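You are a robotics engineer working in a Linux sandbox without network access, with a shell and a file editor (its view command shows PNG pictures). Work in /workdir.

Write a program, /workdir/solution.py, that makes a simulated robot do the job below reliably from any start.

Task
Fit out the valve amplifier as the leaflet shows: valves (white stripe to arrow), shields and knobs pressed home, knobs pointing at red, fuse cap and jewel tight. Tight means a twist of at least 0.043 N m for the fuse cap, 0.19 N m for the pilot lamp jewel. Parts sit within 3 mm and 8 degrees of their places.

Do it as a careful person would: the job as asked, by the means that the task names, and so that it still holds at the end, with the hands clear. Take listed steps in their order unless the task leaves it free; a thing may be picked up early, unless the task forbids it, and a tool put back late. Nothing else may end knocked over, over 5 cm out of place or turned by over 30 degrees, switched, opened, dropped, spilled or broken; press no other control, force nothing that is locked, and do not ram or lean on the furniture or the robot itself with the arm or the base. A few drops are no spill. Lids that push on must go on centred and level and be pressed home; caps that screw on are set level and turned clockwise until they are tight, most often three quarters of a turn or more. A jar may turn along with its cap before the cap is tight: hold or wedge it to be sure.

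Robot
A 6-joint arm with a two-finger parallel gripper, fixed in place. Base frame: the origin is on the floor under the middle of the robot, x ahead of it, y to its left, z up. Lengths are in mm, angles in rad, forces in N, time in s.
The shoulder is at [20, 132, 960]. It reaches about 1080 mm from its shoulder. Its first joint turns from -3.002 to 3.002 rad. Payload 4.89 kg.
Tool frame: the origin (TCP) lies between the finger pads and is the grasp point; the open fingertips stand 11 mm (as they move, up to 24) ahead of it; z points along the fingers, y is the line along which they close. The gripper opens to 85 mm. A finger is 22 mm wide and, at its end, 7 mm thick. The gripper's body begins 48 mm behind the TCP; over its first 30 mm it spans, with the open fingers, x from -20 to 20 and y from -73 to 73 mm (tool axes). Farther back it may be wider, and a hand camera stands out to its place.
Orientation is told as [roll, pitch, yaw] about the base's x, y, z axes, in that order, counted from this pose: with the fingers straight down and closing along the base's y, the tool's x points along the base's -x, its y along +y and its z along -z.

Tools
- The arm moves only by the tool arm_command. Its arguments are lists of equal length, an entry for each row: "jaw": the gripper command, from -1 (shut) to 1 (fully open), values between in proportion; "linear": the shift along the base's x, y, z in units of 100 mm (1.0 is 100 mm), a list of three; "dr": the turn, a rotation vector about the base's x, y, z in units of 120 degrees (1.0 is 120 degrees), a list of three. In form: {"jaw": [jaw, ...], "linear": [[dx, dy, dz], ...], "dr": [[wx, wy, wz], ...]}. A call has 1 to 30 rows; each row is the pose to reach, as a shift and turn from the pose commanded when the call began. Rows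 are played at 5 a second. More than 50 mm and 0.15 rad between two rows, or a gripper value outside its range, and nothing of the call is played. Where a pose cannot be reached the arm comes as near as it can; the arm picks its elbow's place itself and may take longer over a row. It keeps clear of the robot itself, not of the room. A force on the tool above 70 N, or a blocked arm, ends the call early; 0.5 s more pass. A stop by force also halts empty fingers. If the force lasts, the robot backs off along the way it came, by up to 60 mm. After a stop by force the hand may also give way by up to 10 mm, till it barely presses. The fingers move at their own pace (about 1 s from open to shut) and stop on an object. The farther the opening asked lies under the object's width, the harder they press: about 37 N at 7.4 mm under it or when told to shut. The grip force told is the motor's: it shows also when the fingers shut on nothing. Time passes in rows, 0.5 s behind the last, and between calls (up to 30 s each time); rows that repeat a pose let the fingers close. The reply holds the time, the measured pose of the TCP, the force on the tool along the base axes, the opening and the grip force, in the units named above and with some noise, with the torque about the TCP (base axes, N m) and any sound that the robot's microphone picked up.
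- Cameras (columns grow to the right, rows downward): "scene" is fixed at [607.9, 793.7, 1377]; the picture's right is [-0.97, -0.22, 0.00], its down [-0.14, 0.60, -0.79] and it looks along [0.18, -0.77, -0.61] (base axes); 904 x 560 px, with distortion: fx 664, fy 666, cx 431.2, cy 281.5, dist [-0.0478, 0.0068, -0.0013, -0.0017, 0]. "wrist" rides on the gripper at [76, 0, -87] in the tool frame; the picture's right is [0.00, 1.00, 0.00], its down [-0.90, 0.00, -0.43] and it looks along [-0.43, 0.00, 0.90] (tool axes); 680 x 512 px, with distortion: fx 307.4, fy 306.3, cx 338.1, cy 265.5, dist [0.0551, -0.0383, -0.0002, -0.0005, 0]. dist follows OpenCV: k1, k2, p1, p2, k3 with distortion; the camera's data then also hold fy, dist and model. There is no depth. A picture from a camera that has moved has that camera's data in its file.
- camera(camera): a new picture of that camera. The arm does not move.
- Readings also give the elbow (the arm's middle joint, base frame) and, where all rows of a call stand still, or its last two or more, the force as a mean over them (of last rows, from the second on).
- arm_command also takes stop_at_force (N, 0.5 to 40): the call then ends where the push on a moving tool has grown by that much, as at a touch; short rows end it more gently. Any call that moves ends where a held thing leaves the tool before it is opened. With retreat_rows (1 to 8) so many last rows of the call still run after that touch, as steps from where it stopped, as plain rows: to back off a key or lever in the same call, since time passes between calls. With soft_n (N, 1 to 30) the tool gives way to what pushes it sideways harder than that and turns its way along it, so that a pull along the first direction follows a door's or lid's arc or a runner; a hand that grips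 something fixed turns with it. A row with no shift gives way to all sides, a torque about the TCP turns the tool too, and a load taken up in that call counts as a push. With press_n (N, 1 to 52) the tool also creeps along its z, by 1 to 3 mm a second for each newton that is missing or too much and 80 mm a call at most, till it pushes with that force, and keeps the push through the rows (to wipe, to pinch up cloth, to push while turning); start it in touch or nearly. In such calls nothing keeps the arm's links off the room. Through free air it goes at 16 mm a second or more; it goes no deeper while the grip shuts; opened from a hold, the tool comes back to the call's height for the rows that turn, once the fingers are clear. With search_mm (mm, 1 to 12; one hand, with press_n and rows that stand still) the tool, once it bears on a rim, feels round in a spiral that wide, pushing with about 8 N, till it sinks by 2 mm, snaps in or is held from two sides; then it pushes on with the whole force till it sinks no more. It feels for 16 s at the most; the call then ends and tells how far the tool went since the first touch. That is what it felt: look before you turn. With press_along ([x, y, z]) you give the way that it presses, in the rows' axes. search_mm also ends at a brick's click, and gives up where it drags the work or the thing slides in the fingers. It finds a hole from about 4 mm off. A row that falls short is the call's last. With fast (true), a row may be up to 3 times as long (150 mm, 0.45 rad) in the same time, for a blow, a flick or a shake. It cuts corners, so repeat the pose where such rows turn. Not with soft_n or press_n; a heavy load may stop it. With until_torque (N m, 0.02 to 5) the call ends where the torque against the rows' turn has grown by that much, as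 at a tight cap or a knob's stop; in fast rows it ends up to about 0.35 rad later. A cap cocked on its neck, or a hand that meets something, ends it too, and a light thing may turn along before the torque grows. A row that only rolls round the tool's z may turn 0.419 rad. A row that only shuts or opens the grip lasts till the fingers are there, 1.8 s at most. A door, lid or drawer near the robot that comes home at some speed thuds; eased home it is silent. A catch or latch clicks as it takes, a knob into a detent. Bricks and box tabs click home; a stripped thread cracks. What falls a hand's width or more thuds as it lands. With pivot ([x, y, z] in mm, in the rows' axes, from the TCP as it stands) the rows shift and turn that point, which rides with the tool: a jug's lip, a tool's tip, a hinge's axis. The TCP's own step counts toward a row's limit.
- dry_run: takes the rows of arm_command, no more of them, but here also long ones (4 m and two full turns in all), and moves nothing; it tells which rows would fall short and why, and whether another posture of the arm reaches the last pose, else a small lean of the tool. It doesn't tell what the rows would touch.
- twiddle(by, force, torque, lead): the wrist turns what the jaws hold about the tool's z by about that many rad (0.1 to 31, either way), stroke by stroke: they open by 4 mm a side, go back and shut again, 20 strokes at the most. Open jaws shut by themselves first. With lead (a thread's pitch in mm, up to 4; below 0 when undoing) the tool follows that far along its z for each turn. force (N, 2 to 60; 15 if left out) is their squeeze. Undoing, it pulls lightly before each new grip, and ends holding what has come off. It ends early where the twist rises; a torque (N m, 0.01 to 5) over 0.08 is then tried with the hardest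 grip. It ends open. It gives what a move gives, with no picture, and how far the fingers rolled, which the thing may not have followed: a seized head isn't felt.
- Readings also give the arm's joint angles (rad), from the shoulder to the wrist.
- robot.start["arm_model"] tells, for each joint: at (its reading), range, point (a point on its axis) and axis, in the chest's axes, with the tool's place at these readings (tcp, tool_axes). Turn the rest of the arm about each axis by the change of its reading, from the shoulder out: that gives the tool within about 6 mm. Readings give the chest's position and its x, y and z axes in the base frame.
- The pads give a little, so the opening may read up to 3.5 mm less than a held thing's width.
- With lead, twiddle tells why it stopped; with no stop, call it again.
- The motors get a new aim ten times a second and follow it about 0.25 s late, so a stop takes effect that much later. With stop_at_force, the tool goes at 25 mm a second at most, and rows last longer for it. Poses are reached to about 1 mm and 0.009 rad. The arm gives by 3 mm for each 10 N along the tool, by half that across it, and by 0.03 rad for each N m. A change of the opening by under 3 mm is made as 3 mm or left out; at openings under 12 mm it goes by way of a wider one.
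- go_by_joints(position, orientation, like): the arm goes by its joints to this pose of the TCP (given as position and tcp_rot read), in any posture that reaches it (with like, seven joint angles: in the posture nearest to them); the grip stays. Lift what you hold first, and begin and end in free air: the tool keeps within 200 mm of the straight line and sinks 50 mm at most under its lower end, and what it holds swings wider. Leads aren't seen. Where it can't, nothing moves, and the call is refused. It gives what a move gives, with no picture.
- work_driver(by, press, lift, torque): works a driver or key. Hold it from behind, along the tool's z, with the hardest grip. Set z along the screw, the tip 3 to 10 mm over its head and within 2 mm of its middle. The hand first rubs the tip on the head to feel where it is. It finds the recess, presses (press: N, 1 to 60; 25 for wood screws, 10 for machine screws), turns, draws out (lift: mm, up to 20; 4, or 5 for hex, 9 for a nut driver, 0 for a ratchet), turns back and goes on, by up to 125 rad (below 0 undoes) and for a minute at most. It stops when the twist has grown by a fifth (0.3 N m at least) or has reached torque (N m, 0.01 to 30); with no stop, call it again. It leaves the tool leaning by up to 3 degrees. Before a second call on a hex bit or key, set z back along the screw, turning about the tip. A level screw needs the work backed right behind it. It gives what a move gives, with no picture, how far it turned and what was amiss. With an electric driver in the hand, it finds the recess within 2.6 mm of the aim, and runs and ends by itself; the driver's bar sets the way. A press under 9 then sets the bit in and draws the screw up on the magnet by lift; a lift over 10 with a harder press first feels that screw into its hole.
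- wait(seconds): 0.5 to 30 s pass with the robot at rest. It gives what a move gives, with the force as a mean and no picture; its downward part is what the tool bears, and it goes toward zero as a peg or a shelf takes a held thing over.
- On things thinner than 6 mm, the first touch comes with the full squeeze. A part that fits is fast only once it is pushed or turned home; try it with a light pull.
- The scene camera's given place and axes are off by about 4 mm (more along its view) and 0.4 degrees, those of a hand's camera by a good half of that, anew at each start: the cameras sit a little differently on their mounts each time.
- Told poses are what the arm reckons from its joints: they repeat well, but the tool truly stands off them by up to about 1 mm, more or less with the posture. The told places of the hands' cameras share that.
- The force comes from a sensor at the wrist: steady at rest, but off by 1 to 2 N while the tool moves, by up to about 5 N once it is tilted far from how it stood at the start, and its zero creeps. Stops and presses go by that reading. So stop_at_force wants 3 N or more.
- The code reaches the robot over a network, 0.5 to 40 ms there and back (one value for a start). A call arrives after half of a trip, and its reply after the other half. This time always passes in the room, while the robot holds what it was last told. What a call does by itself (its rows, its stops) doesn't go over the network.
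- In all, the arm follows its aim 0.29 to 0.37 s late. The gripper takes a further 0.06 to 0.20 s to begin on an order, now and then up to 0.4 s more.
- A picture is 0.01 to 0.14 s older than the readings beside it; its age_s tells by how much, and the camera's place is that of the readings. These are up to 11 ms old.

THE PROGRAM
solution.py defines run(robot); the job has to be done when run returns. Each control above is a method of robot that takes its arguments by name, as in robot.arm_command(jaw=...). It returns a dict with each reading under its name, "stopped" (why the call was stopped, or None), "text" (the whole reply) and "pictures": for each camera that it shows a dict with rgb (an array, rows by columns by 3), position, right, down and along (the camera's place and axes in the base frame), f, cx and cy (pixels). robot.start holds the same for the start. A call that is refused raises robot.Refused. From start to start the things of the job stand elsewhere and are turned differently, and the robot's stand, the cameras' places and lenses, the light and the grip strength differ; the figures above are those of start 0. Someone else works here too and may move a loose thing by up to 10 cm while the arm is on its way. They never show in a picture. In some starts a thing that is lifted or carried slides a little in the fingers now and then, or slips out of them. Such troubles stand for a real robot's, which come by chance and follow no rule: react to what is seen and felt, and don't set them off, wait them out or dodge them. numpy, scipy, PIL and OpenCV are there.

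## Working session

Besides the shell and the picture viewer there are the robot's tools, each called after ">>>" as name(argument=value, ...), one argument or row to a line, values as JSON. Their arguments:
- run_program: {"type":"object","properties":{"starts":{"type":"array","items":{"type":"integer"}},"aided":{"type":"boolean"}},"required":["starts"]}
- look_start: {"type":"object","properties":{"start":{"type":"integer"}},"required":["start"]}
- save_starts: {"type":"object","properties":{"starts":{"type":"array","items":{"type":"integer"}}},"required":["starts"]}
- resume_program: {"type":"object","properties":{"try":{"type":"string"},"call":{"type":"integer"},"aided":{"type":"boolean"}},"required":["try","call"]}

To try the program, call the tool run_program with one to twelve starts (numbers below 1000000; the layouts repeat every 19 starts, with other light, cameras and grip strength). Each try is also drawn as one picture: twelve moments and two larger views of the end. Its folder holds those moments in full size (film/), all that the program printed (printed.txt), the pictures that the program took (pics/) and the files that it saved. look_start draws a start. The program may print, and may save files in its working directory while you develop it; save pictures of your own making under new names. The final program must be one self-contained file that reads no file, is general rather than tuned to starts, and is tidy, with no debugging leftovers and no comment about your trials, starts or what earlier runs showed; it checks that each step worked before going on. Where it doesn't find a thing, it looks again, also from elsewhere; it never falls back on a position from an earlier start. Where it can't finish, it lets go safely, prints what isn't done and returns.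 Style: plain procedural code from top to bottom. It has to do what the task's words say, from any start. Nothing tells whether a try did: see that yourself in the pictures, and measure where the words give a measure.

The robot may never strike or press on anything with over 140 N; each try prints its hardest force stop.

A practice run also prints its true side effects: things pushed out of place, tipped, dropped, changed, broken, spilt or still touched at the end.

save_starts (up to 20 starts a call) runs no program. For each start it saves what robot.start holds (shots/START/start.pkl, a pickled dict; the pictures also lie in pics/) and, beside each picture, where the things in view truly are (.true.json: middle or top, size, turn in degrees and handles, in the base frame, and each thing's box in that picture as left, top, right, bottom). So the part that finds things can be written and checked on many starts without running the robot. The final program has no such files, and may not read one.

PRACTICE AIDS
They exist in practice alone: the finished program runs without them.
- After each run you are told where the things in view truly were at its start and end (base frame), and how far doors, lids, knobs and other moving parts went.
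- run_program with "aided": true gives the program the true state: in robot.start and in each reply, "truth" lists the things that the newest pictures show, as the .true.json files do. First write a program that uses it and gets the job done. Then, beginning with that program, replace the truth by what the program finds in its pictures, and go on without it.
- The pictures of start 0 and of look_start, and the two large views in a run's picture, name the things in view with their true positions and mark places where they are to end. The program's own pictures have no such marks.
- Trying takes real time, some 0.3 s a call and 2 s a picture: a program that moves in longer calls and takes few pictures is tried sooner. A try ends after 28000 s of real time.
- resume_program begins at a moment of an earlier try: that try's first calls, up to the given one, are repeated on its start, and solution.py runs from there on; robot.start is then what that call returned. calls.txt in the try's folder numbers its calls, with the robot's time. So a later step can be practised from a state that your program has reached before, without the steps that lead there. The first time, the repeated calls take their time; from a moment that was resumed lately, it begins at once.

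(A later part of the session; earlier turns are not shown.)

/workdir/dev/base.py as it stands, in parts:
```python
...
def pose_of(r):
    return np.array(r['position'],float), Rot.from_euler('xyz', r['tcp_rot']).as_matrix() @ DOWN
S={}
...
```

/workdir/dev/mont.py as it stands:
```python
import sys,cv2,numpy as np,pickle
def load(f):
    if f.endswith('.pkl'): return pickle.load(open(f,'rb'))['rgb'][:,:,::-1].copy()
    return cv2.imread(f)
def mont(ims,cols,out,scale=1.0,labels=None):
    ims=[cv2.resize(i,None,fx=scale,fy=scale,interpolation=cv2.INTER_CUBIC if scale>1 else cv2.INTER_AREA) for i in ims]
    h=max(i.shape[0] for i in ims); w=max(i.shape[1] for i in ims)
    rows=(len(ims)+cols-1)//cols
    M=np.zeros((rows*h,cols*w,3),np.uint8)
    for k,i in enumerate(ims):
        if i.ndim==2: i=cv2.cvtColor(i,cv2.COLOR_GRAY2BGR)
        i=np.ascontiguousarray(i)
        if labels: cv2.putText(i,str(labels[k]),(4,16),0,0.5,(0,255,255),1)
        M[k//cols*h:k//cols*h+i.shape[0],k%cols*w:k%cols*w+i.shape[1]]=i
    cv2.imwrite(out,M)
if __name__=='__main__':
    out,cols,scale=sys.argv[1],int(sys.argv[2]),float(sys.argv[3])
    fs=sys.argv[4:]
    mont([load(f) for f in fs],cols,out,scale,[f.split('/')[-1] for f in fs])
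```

View /workdir/v/a.png

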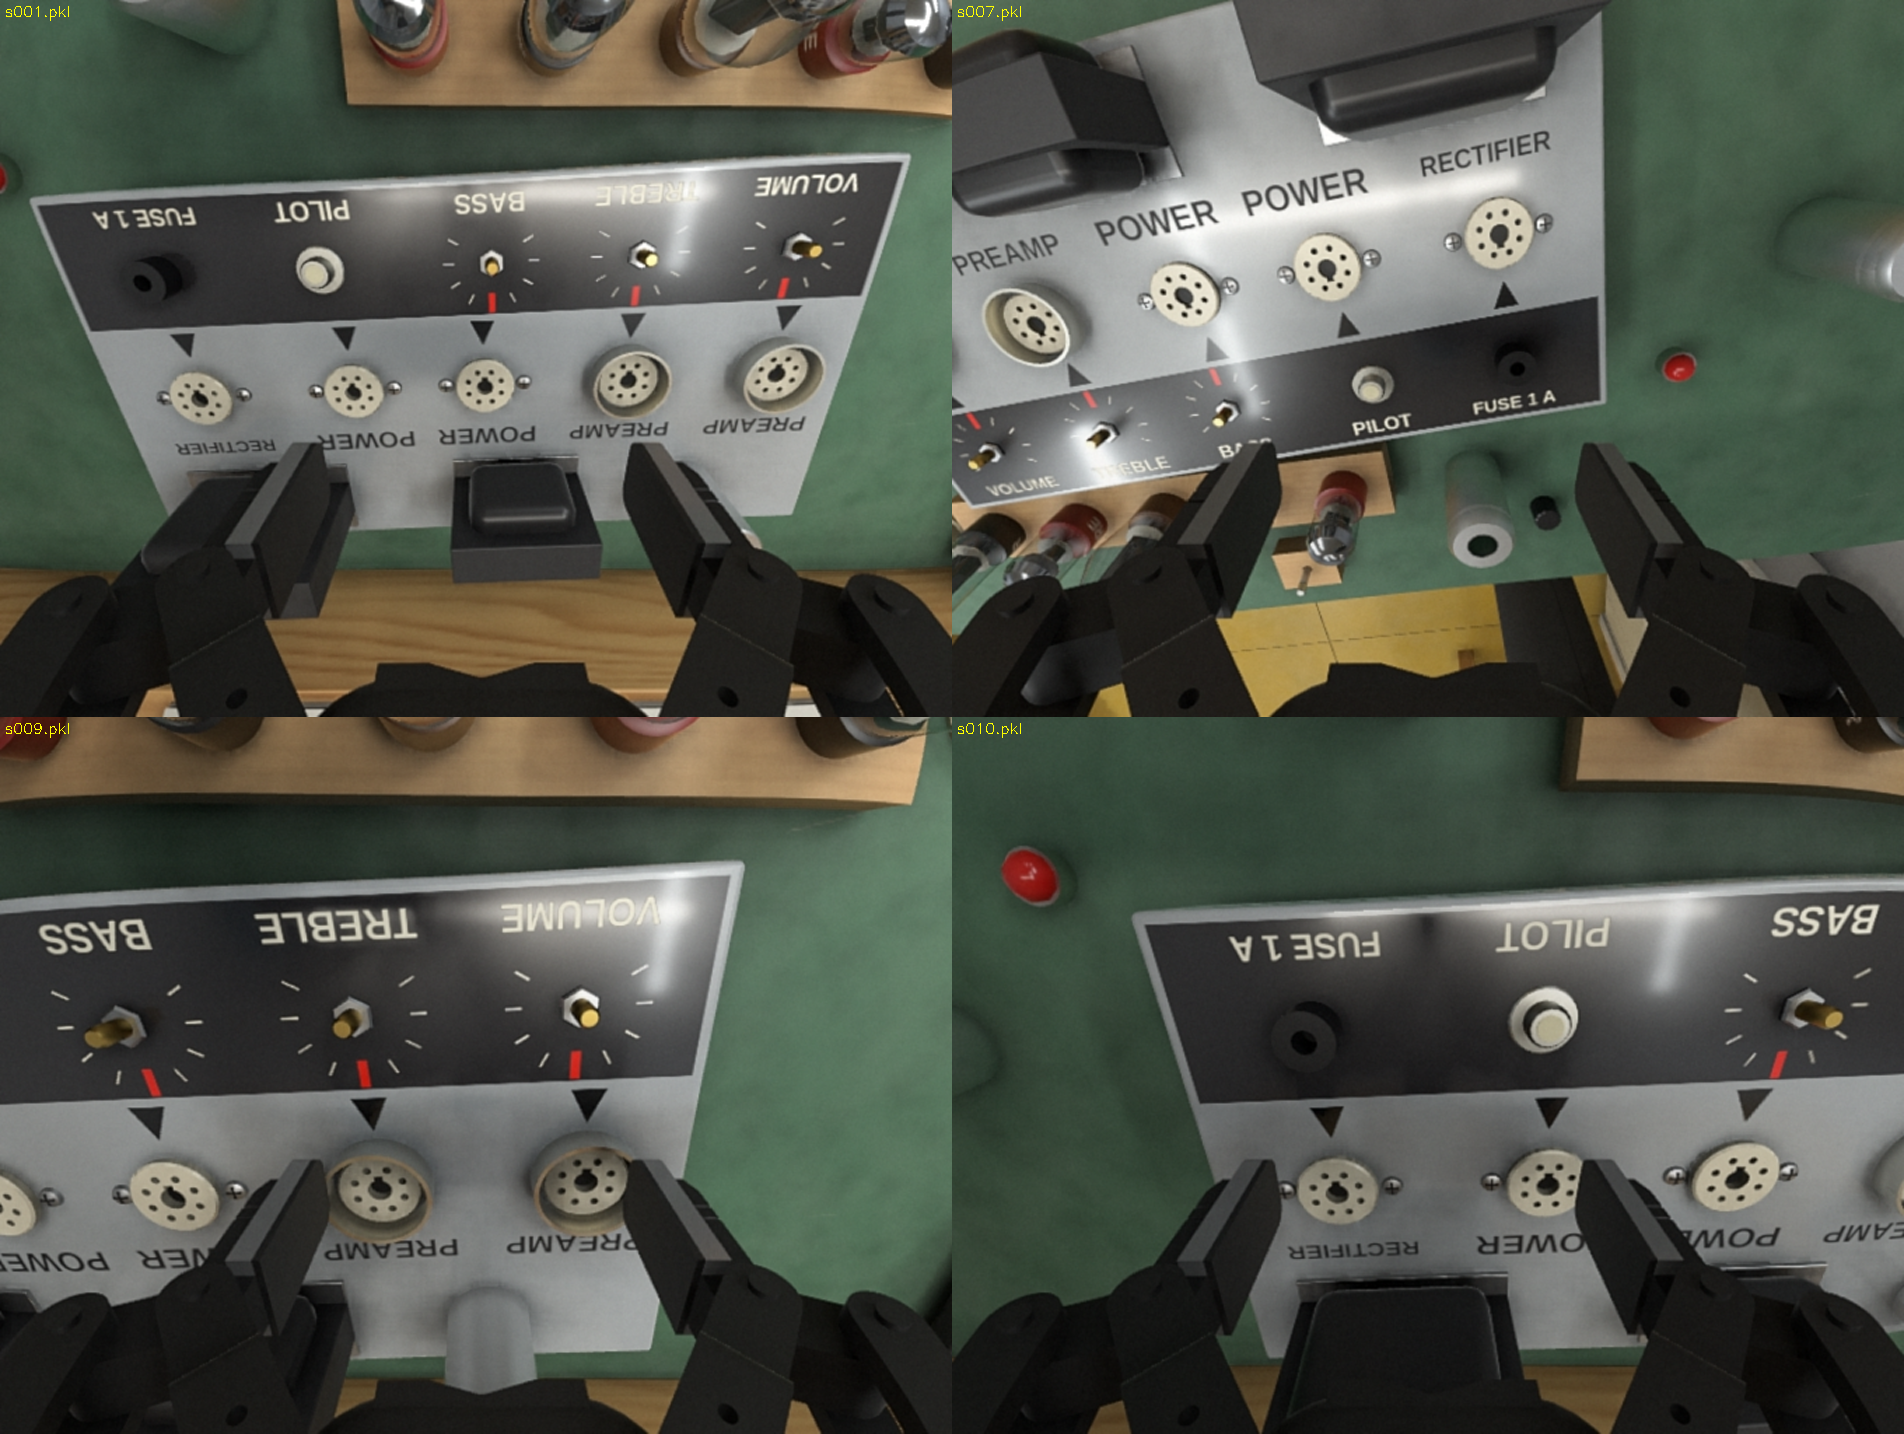

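View /workdir/v/b.png

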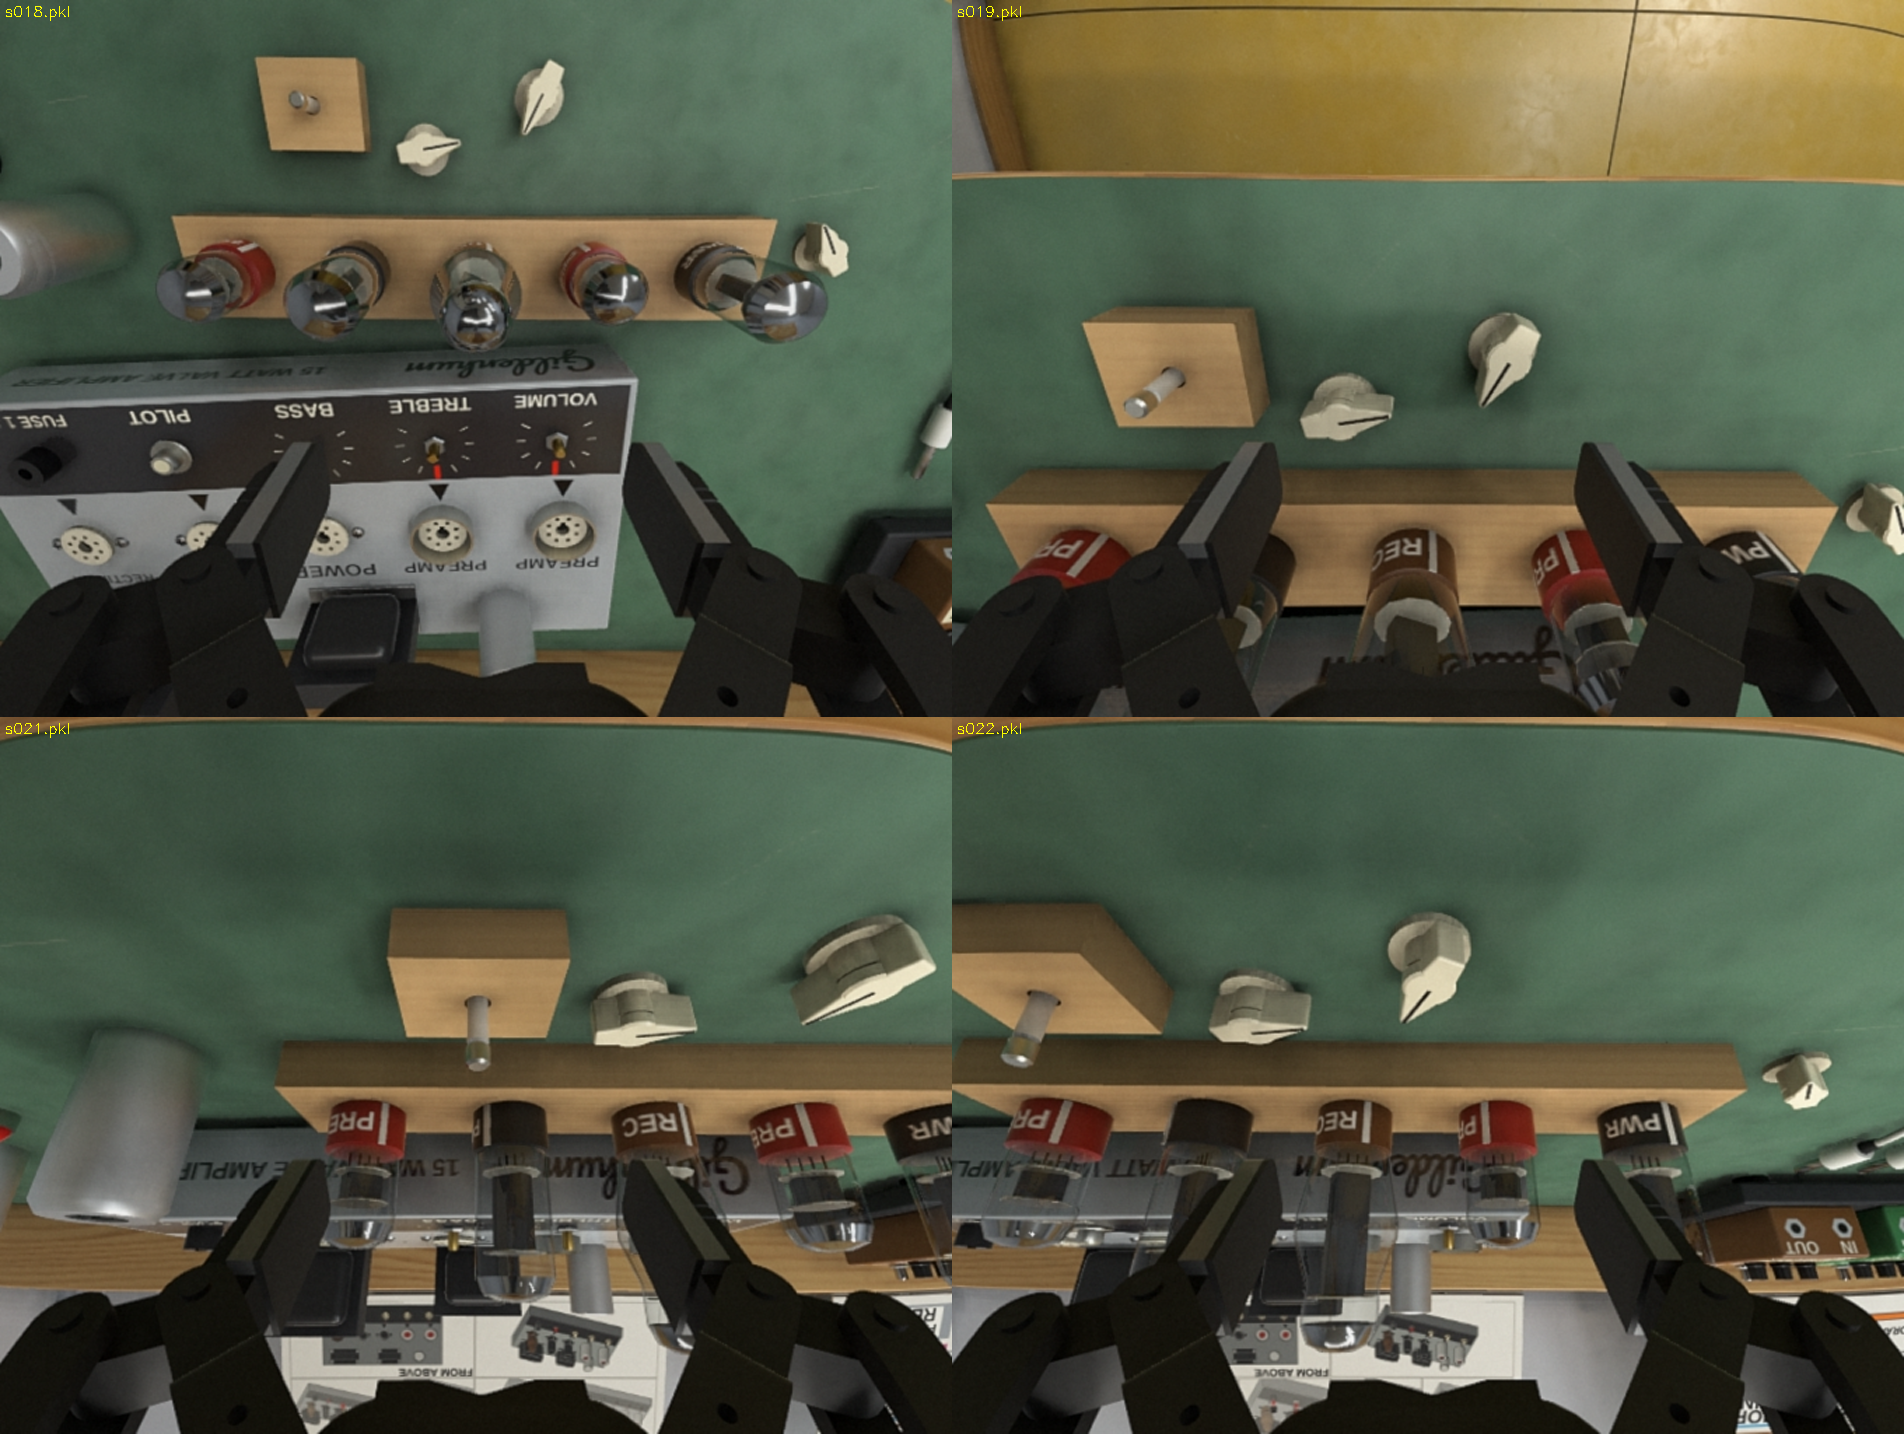

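View /workdir/v/c.png

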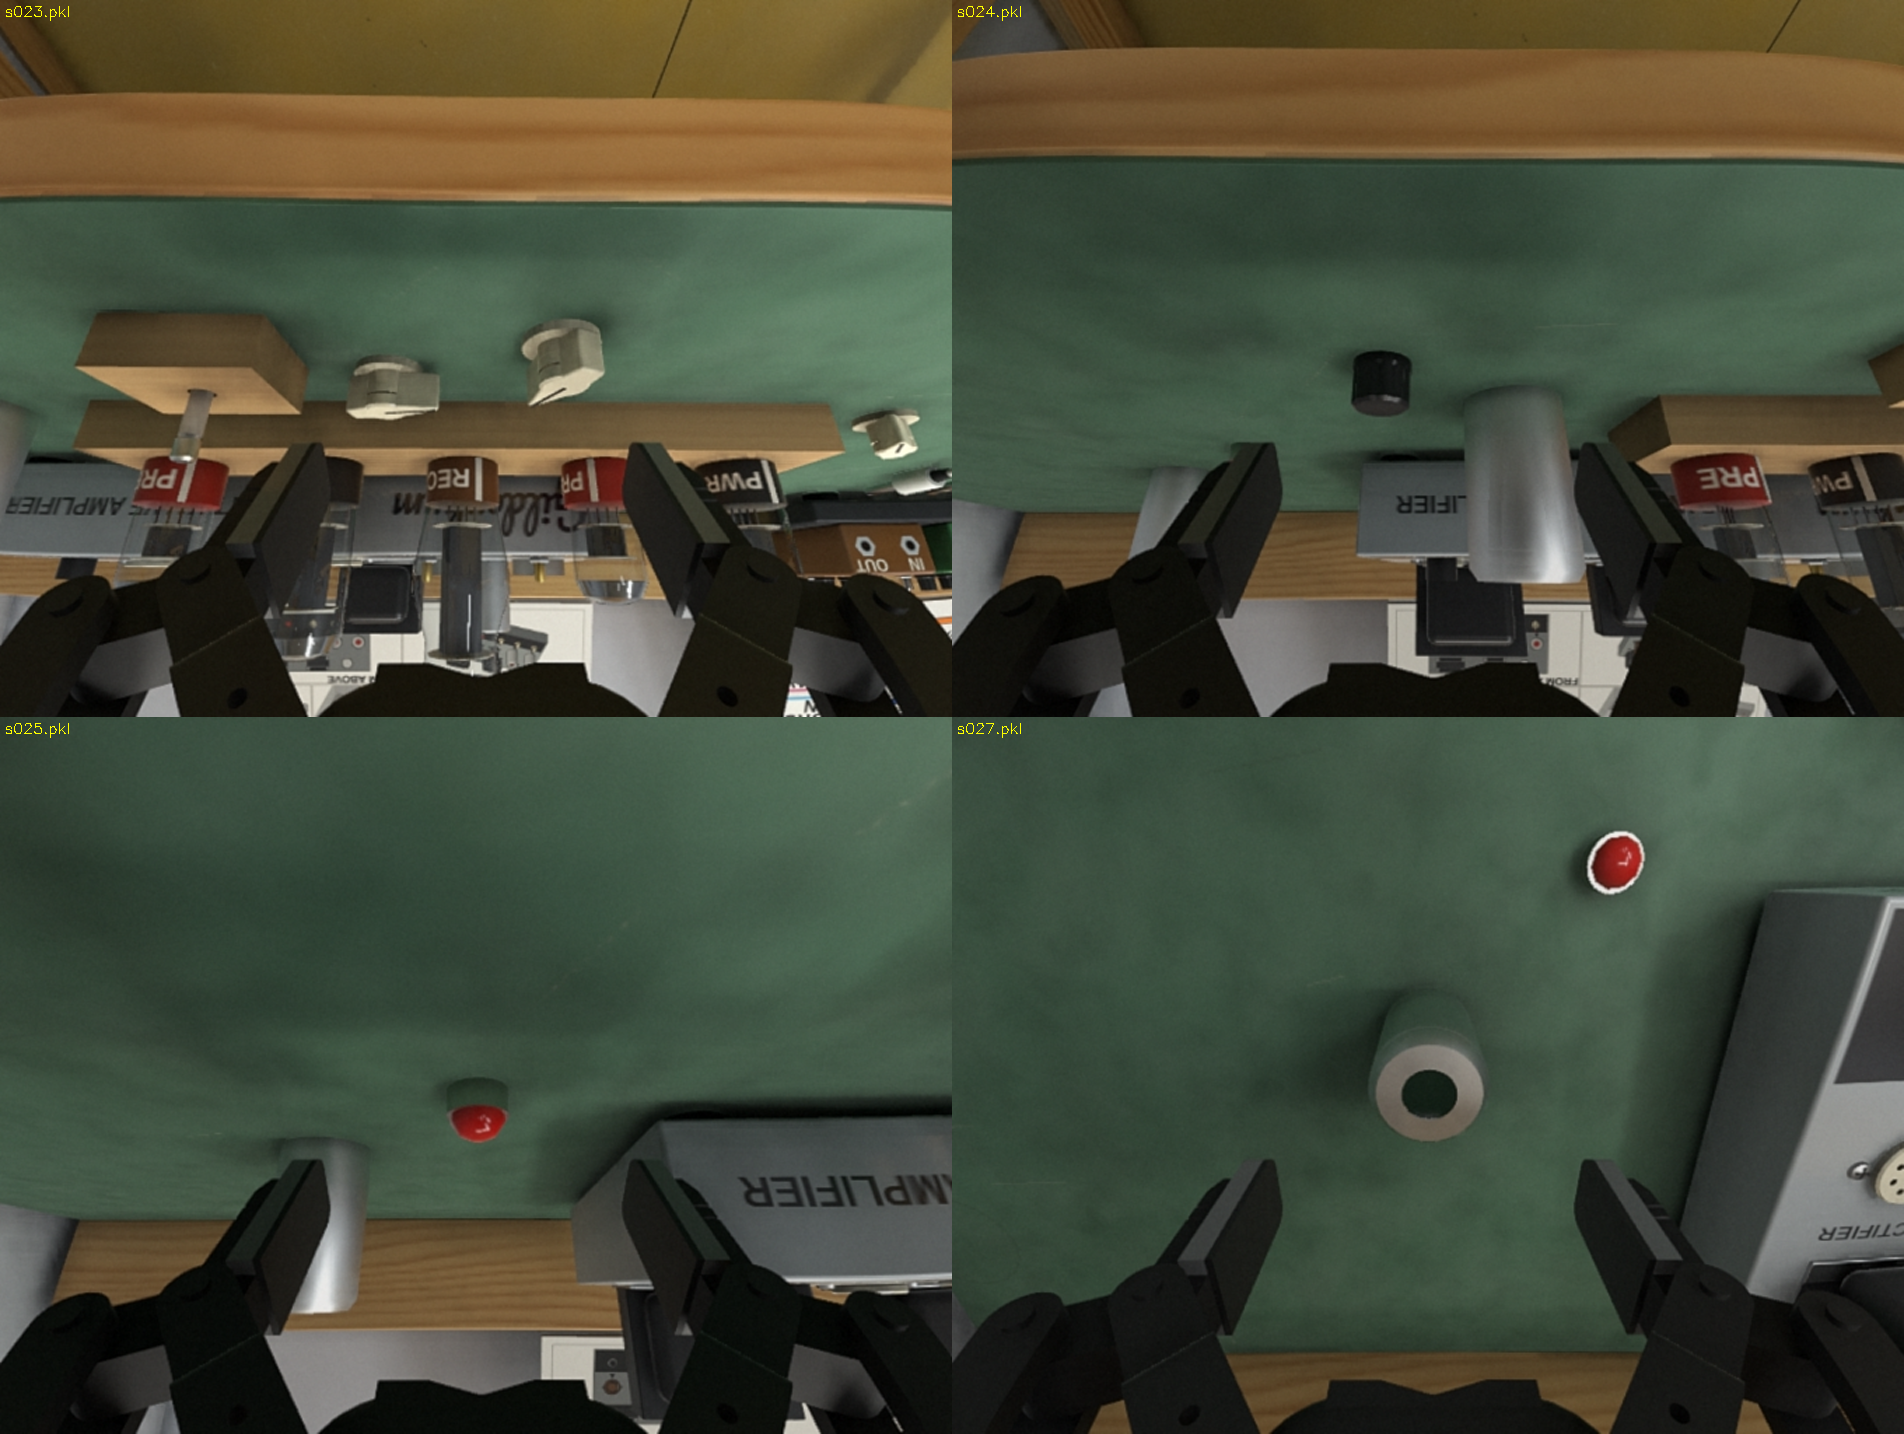

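```bash
cd /workdir; cat > dev/cam.py <<'EOF'
import numpy as np, cv2, pickle, glob
from scipy.spatial.transform import Rotation as Rot
from scipy.optimize import least_squares
from mont import mont
def rz(a): return Rot.from_rotvec([0,0,a]).as_matrix()
def L(f): return pickle.load(open(f,'rb'))
def frame(pic,c=None):
    A=np.array([pic['right'],pic['down'],pic['along']],float).T
    p=np.array(pic['position'],float)
    if c is not None:
        p=p+A@c[:3]; A=A@Rot.from_rotvec(c[3:6]).as_matrix()
    return p,A
def project(pic,P,c=None):
    p,A=frame(pic,c)
    X=(np.asarray(P,float)-p)@A
    x=X[...,0]/X[...,2]; y=X[...,1]/X[...,2]
    k1,k2,p1,p2,k3=pic['dist']; r=x*x+y*y
    f,fy,cx,cy=pic['f'],pic['fy'],pic['cx'],pic['cy']
    if c is not None and len(c)>6:
        f+=c[6]; fy+=c[7]; cx+=c[8]; cy+=c[9]; k1+=c[10]; k2+=c[11]
    g=1+k1*r+k2*r*r+k3*r**3
    u=(x*g+2*p1*x*y+p2*(r+2*x*x))*f+cx; v=(y*g+p1*(r+2*y*y)+2*p2*x*y)*fy+cy
    bad=(X[...,2]<5)|(r>2.4)
    return np.stack([np.where(bad,-999,u),np.where(bad,-999,v)],-1)
def sample(pic,P,c=None):
    uv=project(pic,P,c).astype(np.float32)
    return cv2.remap(pic['rgb'],uv[...,0],uv[...,1],cv2.INTER_CUBIC)
def grid(o,ex,ey,xr,yr,res):
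    xs=np.arange(xr[0],xr[1]+1e-6,res); ys=np.arange(yr[1],yr[0]-1e-6,-res)
    return np.array(o,float)+xs[None,:,None]*np.array(ex,float)+ys[:,None,None]*np.array(ey,float)
def ruled(im,xr,yr,res,step=10,lab=20):
    im=np.ascontiguousarray(im[:,:,::-1]); ov=im.copy()
    for x in np.arange(np.ceil(xr[0]/step)*step,xr[1],step):
        u=int(round((x-xr[0])/res)); cv2.line(ov,(u,0),(u,9999),(255,255,0),1)
    for y in np.arange(np.ceil(yr[0]/step)*step,yr[1],step):
        v=int(round((yr[1]-y)/res)); cv2.line(ov,(0,v),(9999,v),(255,255,0),1)
    im=cv2.addWeighted(im,0.78,ov,0.22,0)
    for x in np.arange(np.ceil(xr[0]/lab)*lab,xr[1],lab): cv2.putText(im,f'{x:.0f}',(int((x-xr[0])/res)-8,im.shape[0]-4),0,0.4,(0,255,255),1)
    for y in np.arange(np.ceil(yr[0]/lab)*lab,yr[1],lab): cv2.putText(im,f'{y:.0f}',(0,int((yr[1]-y)/res)+4),0,0.4,(0,255,255),1)
    return im
EOF
cat > dev/ba0.py <<'EOF'
from cam import *
pics=[L(f'runs/003_start4/s{i:03d}.pkl') for i in list(range(11))+[17,18]]
Rc=rz(np.radians(-87)); o=np.array([811,227,0.])
h=790.; c=np.zeros(12)
sift=cv2.SIFT_create(contrastThreshold=0.03); res=0.4
for it in range(2):
    G=grid(o+[0,0,h],Rc[:,0],Rc[:,1],(-182,182),(-97,45),res)
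    F=[]
    for p in pics:
        im=cv2.cvtColor(sample(p,G,c),cv2.COLOR_RGB2GRAY); k,d=sift.detectAndCompute(im,None)
        xy=np.array([q.pt for q in k]); P=G[0,0]+xy[:,:1]*res*Rc[:,0]-xy[:,1:]*res*Rc[:,1]
        F.append((P,project(p,P,c),d))
    obs=[]
    for i in range(len(pics)):
        for j in range(i):
            D=np.linalg.norm(F[i][0][:,None]-F[j][0][None],axis=2); E=np.linalg.norm(F[i][2][:,None]-F[j][2][None],axis=2)+1e4*(D>(10 if it==0 else 1.0))
            b=E.argmin(1); a=np.nonzero(E.min(1)<110)[0]
            if len(a): obs.append((i,j,F[i][1][a],F[j][1][b[a]],F[i][0][a]))
    print(sum(len(x[2]) for x in obs))
    def back(pic,uv,P0,h,c):
        P=P0.copy(); P[:,2]=h
        for _ in range(3):
            a=project(pic,P,c); J=np.stack([project(pic,P+[1,0,0],c)-a,project(pic,P+[0,1,0],c)-a],-1)
            P[:,:2]+=np.linalg.solve(J+1e-9*np.eye(2),(uv-a)[...,None])[...,0].clip(-20,20)
        return P
    for n in (6,12):
        def f(x):
            cc=np.r_[x[1:],np.zeros(12-n)]
            return np.concatenate([(back(pics[i],a,P,x[0],cc)-back(pics[j],b,P,x[0],cc))[:,:2].ravel() for i,j,a,b,P in obs]+[x[1:4]*0.05])
        s=least_squares(f,np.r_[h,c[:n]],loss='cauchy',f_scale=0.3,x_scale='jac',max_nfev=25)
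        print(n,np.round(s.x,4),np.median(abs(s.fun)))
        if n==6: h=s.x[0]; c[:6]=s.x[1:]
np.save('dev/c4.npy',c[:6])
G=grid(o+[0,0,h],Rc[:,0],Rc[:,1],(-190,190),(-105,105),0.2)
ims=np.array([sample(p,G,c) for p in pics]).astype(float)
for k,p in enumerate(pics):
    uv=project(p,G,c); bad=(uv[...,0]<0)|(uv[...,0]>679)|(uv[...,1]<0)|(uv[...,1]>470)|((uv[...,1]>310)&(abs(uv[...,0]-340)>100)); ims[k][bad]=np.nan
cv2.imwrite('v/a.png',ruled(np.nan_to_num(np.nanmedian(ims,0)).astype(np.uint8),(-190,190),(-105,105),0.2))
EOF
PYTHONPATH=dev python3 dev/ba0.py
```

```text
Traceback (most recent call last):
  File "/workdir/dev/ba0.py", line 1, in <module>
    from cam import *
  File "/workdir/dev/cam.py", line 1, in <module>
    import numpy as np, cv2, pickle, glob
ModuleNotFoundError: No module named 'cv2'
```

View /workdir/v/a.png

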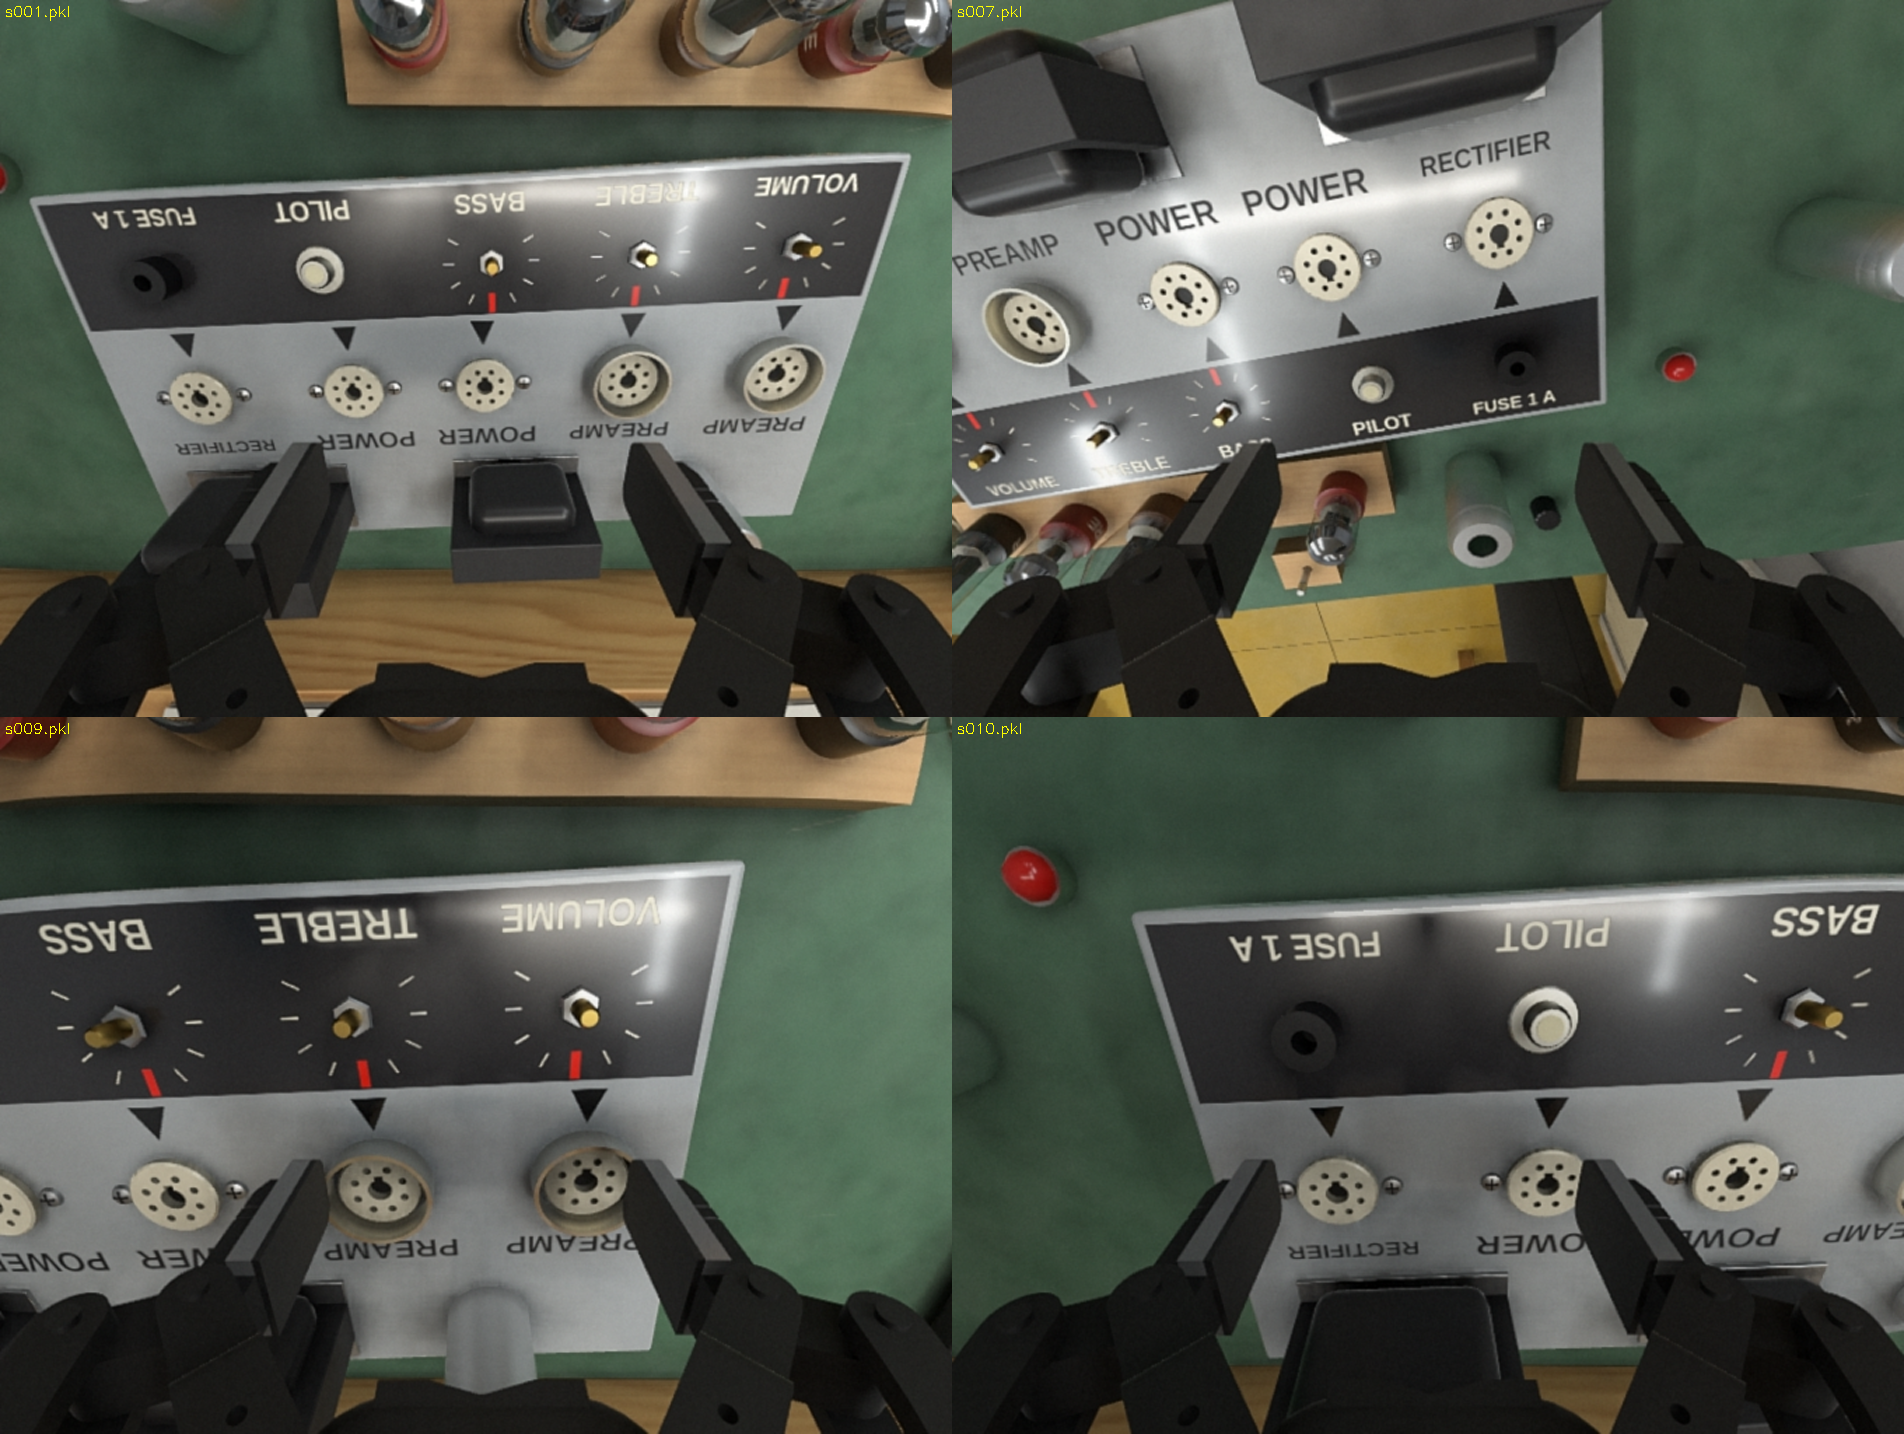

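```bash
cd /workdir; time python3 dev/ba0.py 2>&1 | tail
```

```text
  5.800000e-03 -1.000000e-04] 0.20651505101648127
12 [ 7.815868e+02 -1.973500e+00 -6.979700e+00  1.079860e+01  5.700000e-03
  5.200000e-03 -1.000000e-04 -7.669000e-01 -5.130000e-01 -7.234000e-01
 -1.043000e+00  8.000000e-04 -2.000000e-04] 0.2026381277744349
4363
6 [ 7.812627e+02 -1.682800e+00 -6.853100e+00  1.070430e+01  3.700000e-03
  5.900000e-03 -1.000000e-04] 0.16251146990214238
12 [ 7.848305e+02 -1.998000e+00 -5.532500e+00  7.770700e+00  5.300000e-03
  5.300000e-03 -1.000000e-04 -6.057000e-01 -3.884000e-01 -7.202000e-01
 -8.529000e-01  1.100000e-03 -5.000000e-04] 0.15939504150003359
real	1m2.866s
user	0m51.231s
sys	0m14.925s
```

View /workdir/v/a.png

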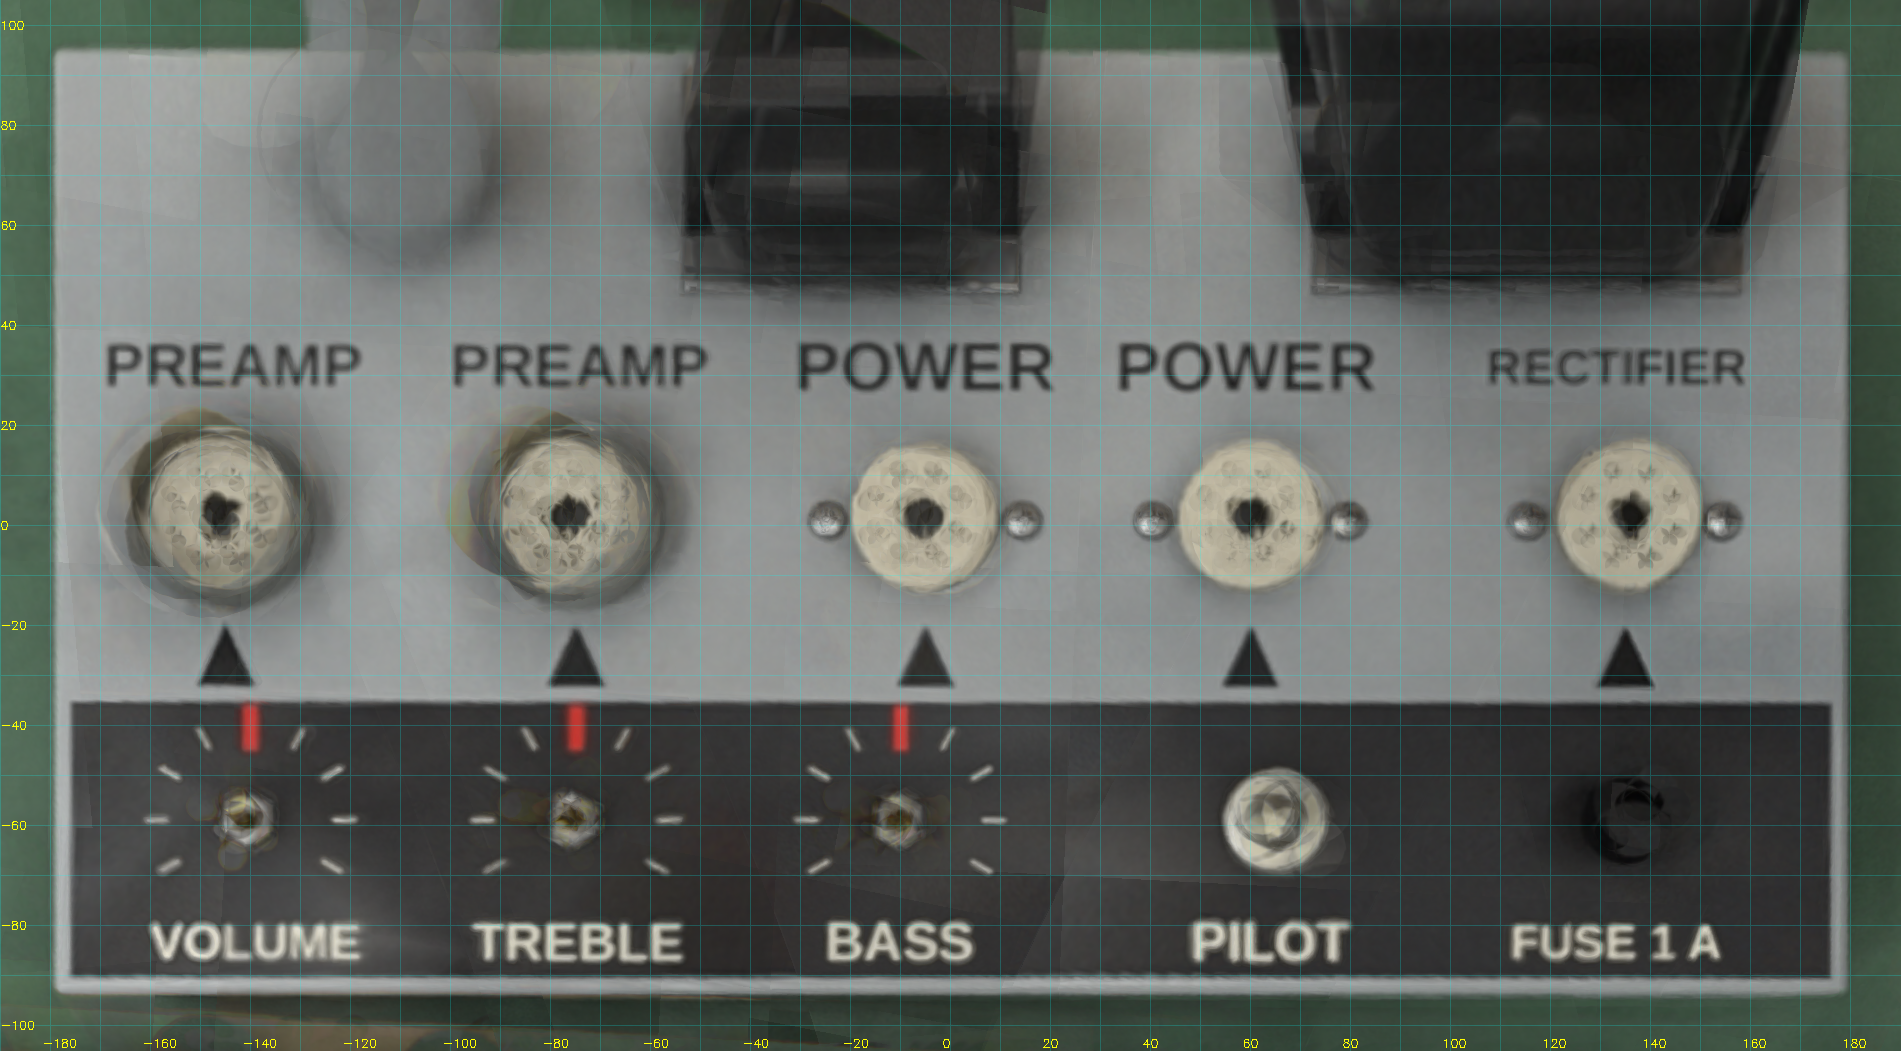

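```bash
cd /workdir; export OMP_NUM_THREADS=1; sed -i "s#^Rc=rz#pics+=[L(f'runs/002_start4/s{i:03d}.pkl') for i in (3,4,6,7,0)]\nRc=rz#; s/h=790./h=794./; s/for n in (6,12)/for n in (6,)/" dev/ba0.py; python3 dev/ba0.py 2>&1 | tail -4
cat > dev/m1.py <<'EOF'
from cam import *
c=np.load('dev/c4.npy')
def side(i,o,xr,yr,res=0.1,run='003_start4'):
    p=L(f'runs/{run}/s{i:03d}.pkl'); d=np.array(o,float)-frame(p,c)[0]; el=np.degrees(np.arctan2(-d[2],np.hypot(*d[:2]))); d[2]=0; d/=np.linalg.norm(d)
    ex=np.cross(d,[0,0,1])
    im=ruled(sample(p,grid(o,ex,[0,0,1],xr,yr,res),c),xr,yr,res,5,10)
    cv2.putText(im,f'el {el:.0f}',(40,14),0,0.5,(0,255,255),1)
    return im
mont([side(23,(662,380,760),(-25,25),(-10,95),0.14),side(22,(662,380,760),(-25,25),(-10,95),0.14),side(22,(662,320,760),(-25,25),(-10,95),0.14),side(21,(662,260,760),(-25,25),(-10,95),0.14),side(24,(647,114,740),(-25,25),(-10,95),0.14),
side(24,(609,65,740),(-15,15),(-15,45),0.085),side(25,(716,-18,740),(-15,15),(-15,45),0.085),side(21,(588,245,740),(-15,15),(-15,45),0.085),side(23,(605,298,740),(-20,20),(-15,45),0.112),side(23,(662,320,760),(-25,25),(-10,95),0.14)],5,'v/a.png')
EOF
python3 dev/m1.py
```

```text
  6.100000e-03 -3.000000e-04] 0.2439326396221304
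5113
6 [ 7.95978e+02 -1.71220e+00 -5.26800e-01 -2.57810e+00  3.60000e-03
  6.10000e-03 -3.00000e-04] 0.17058706001284918
```

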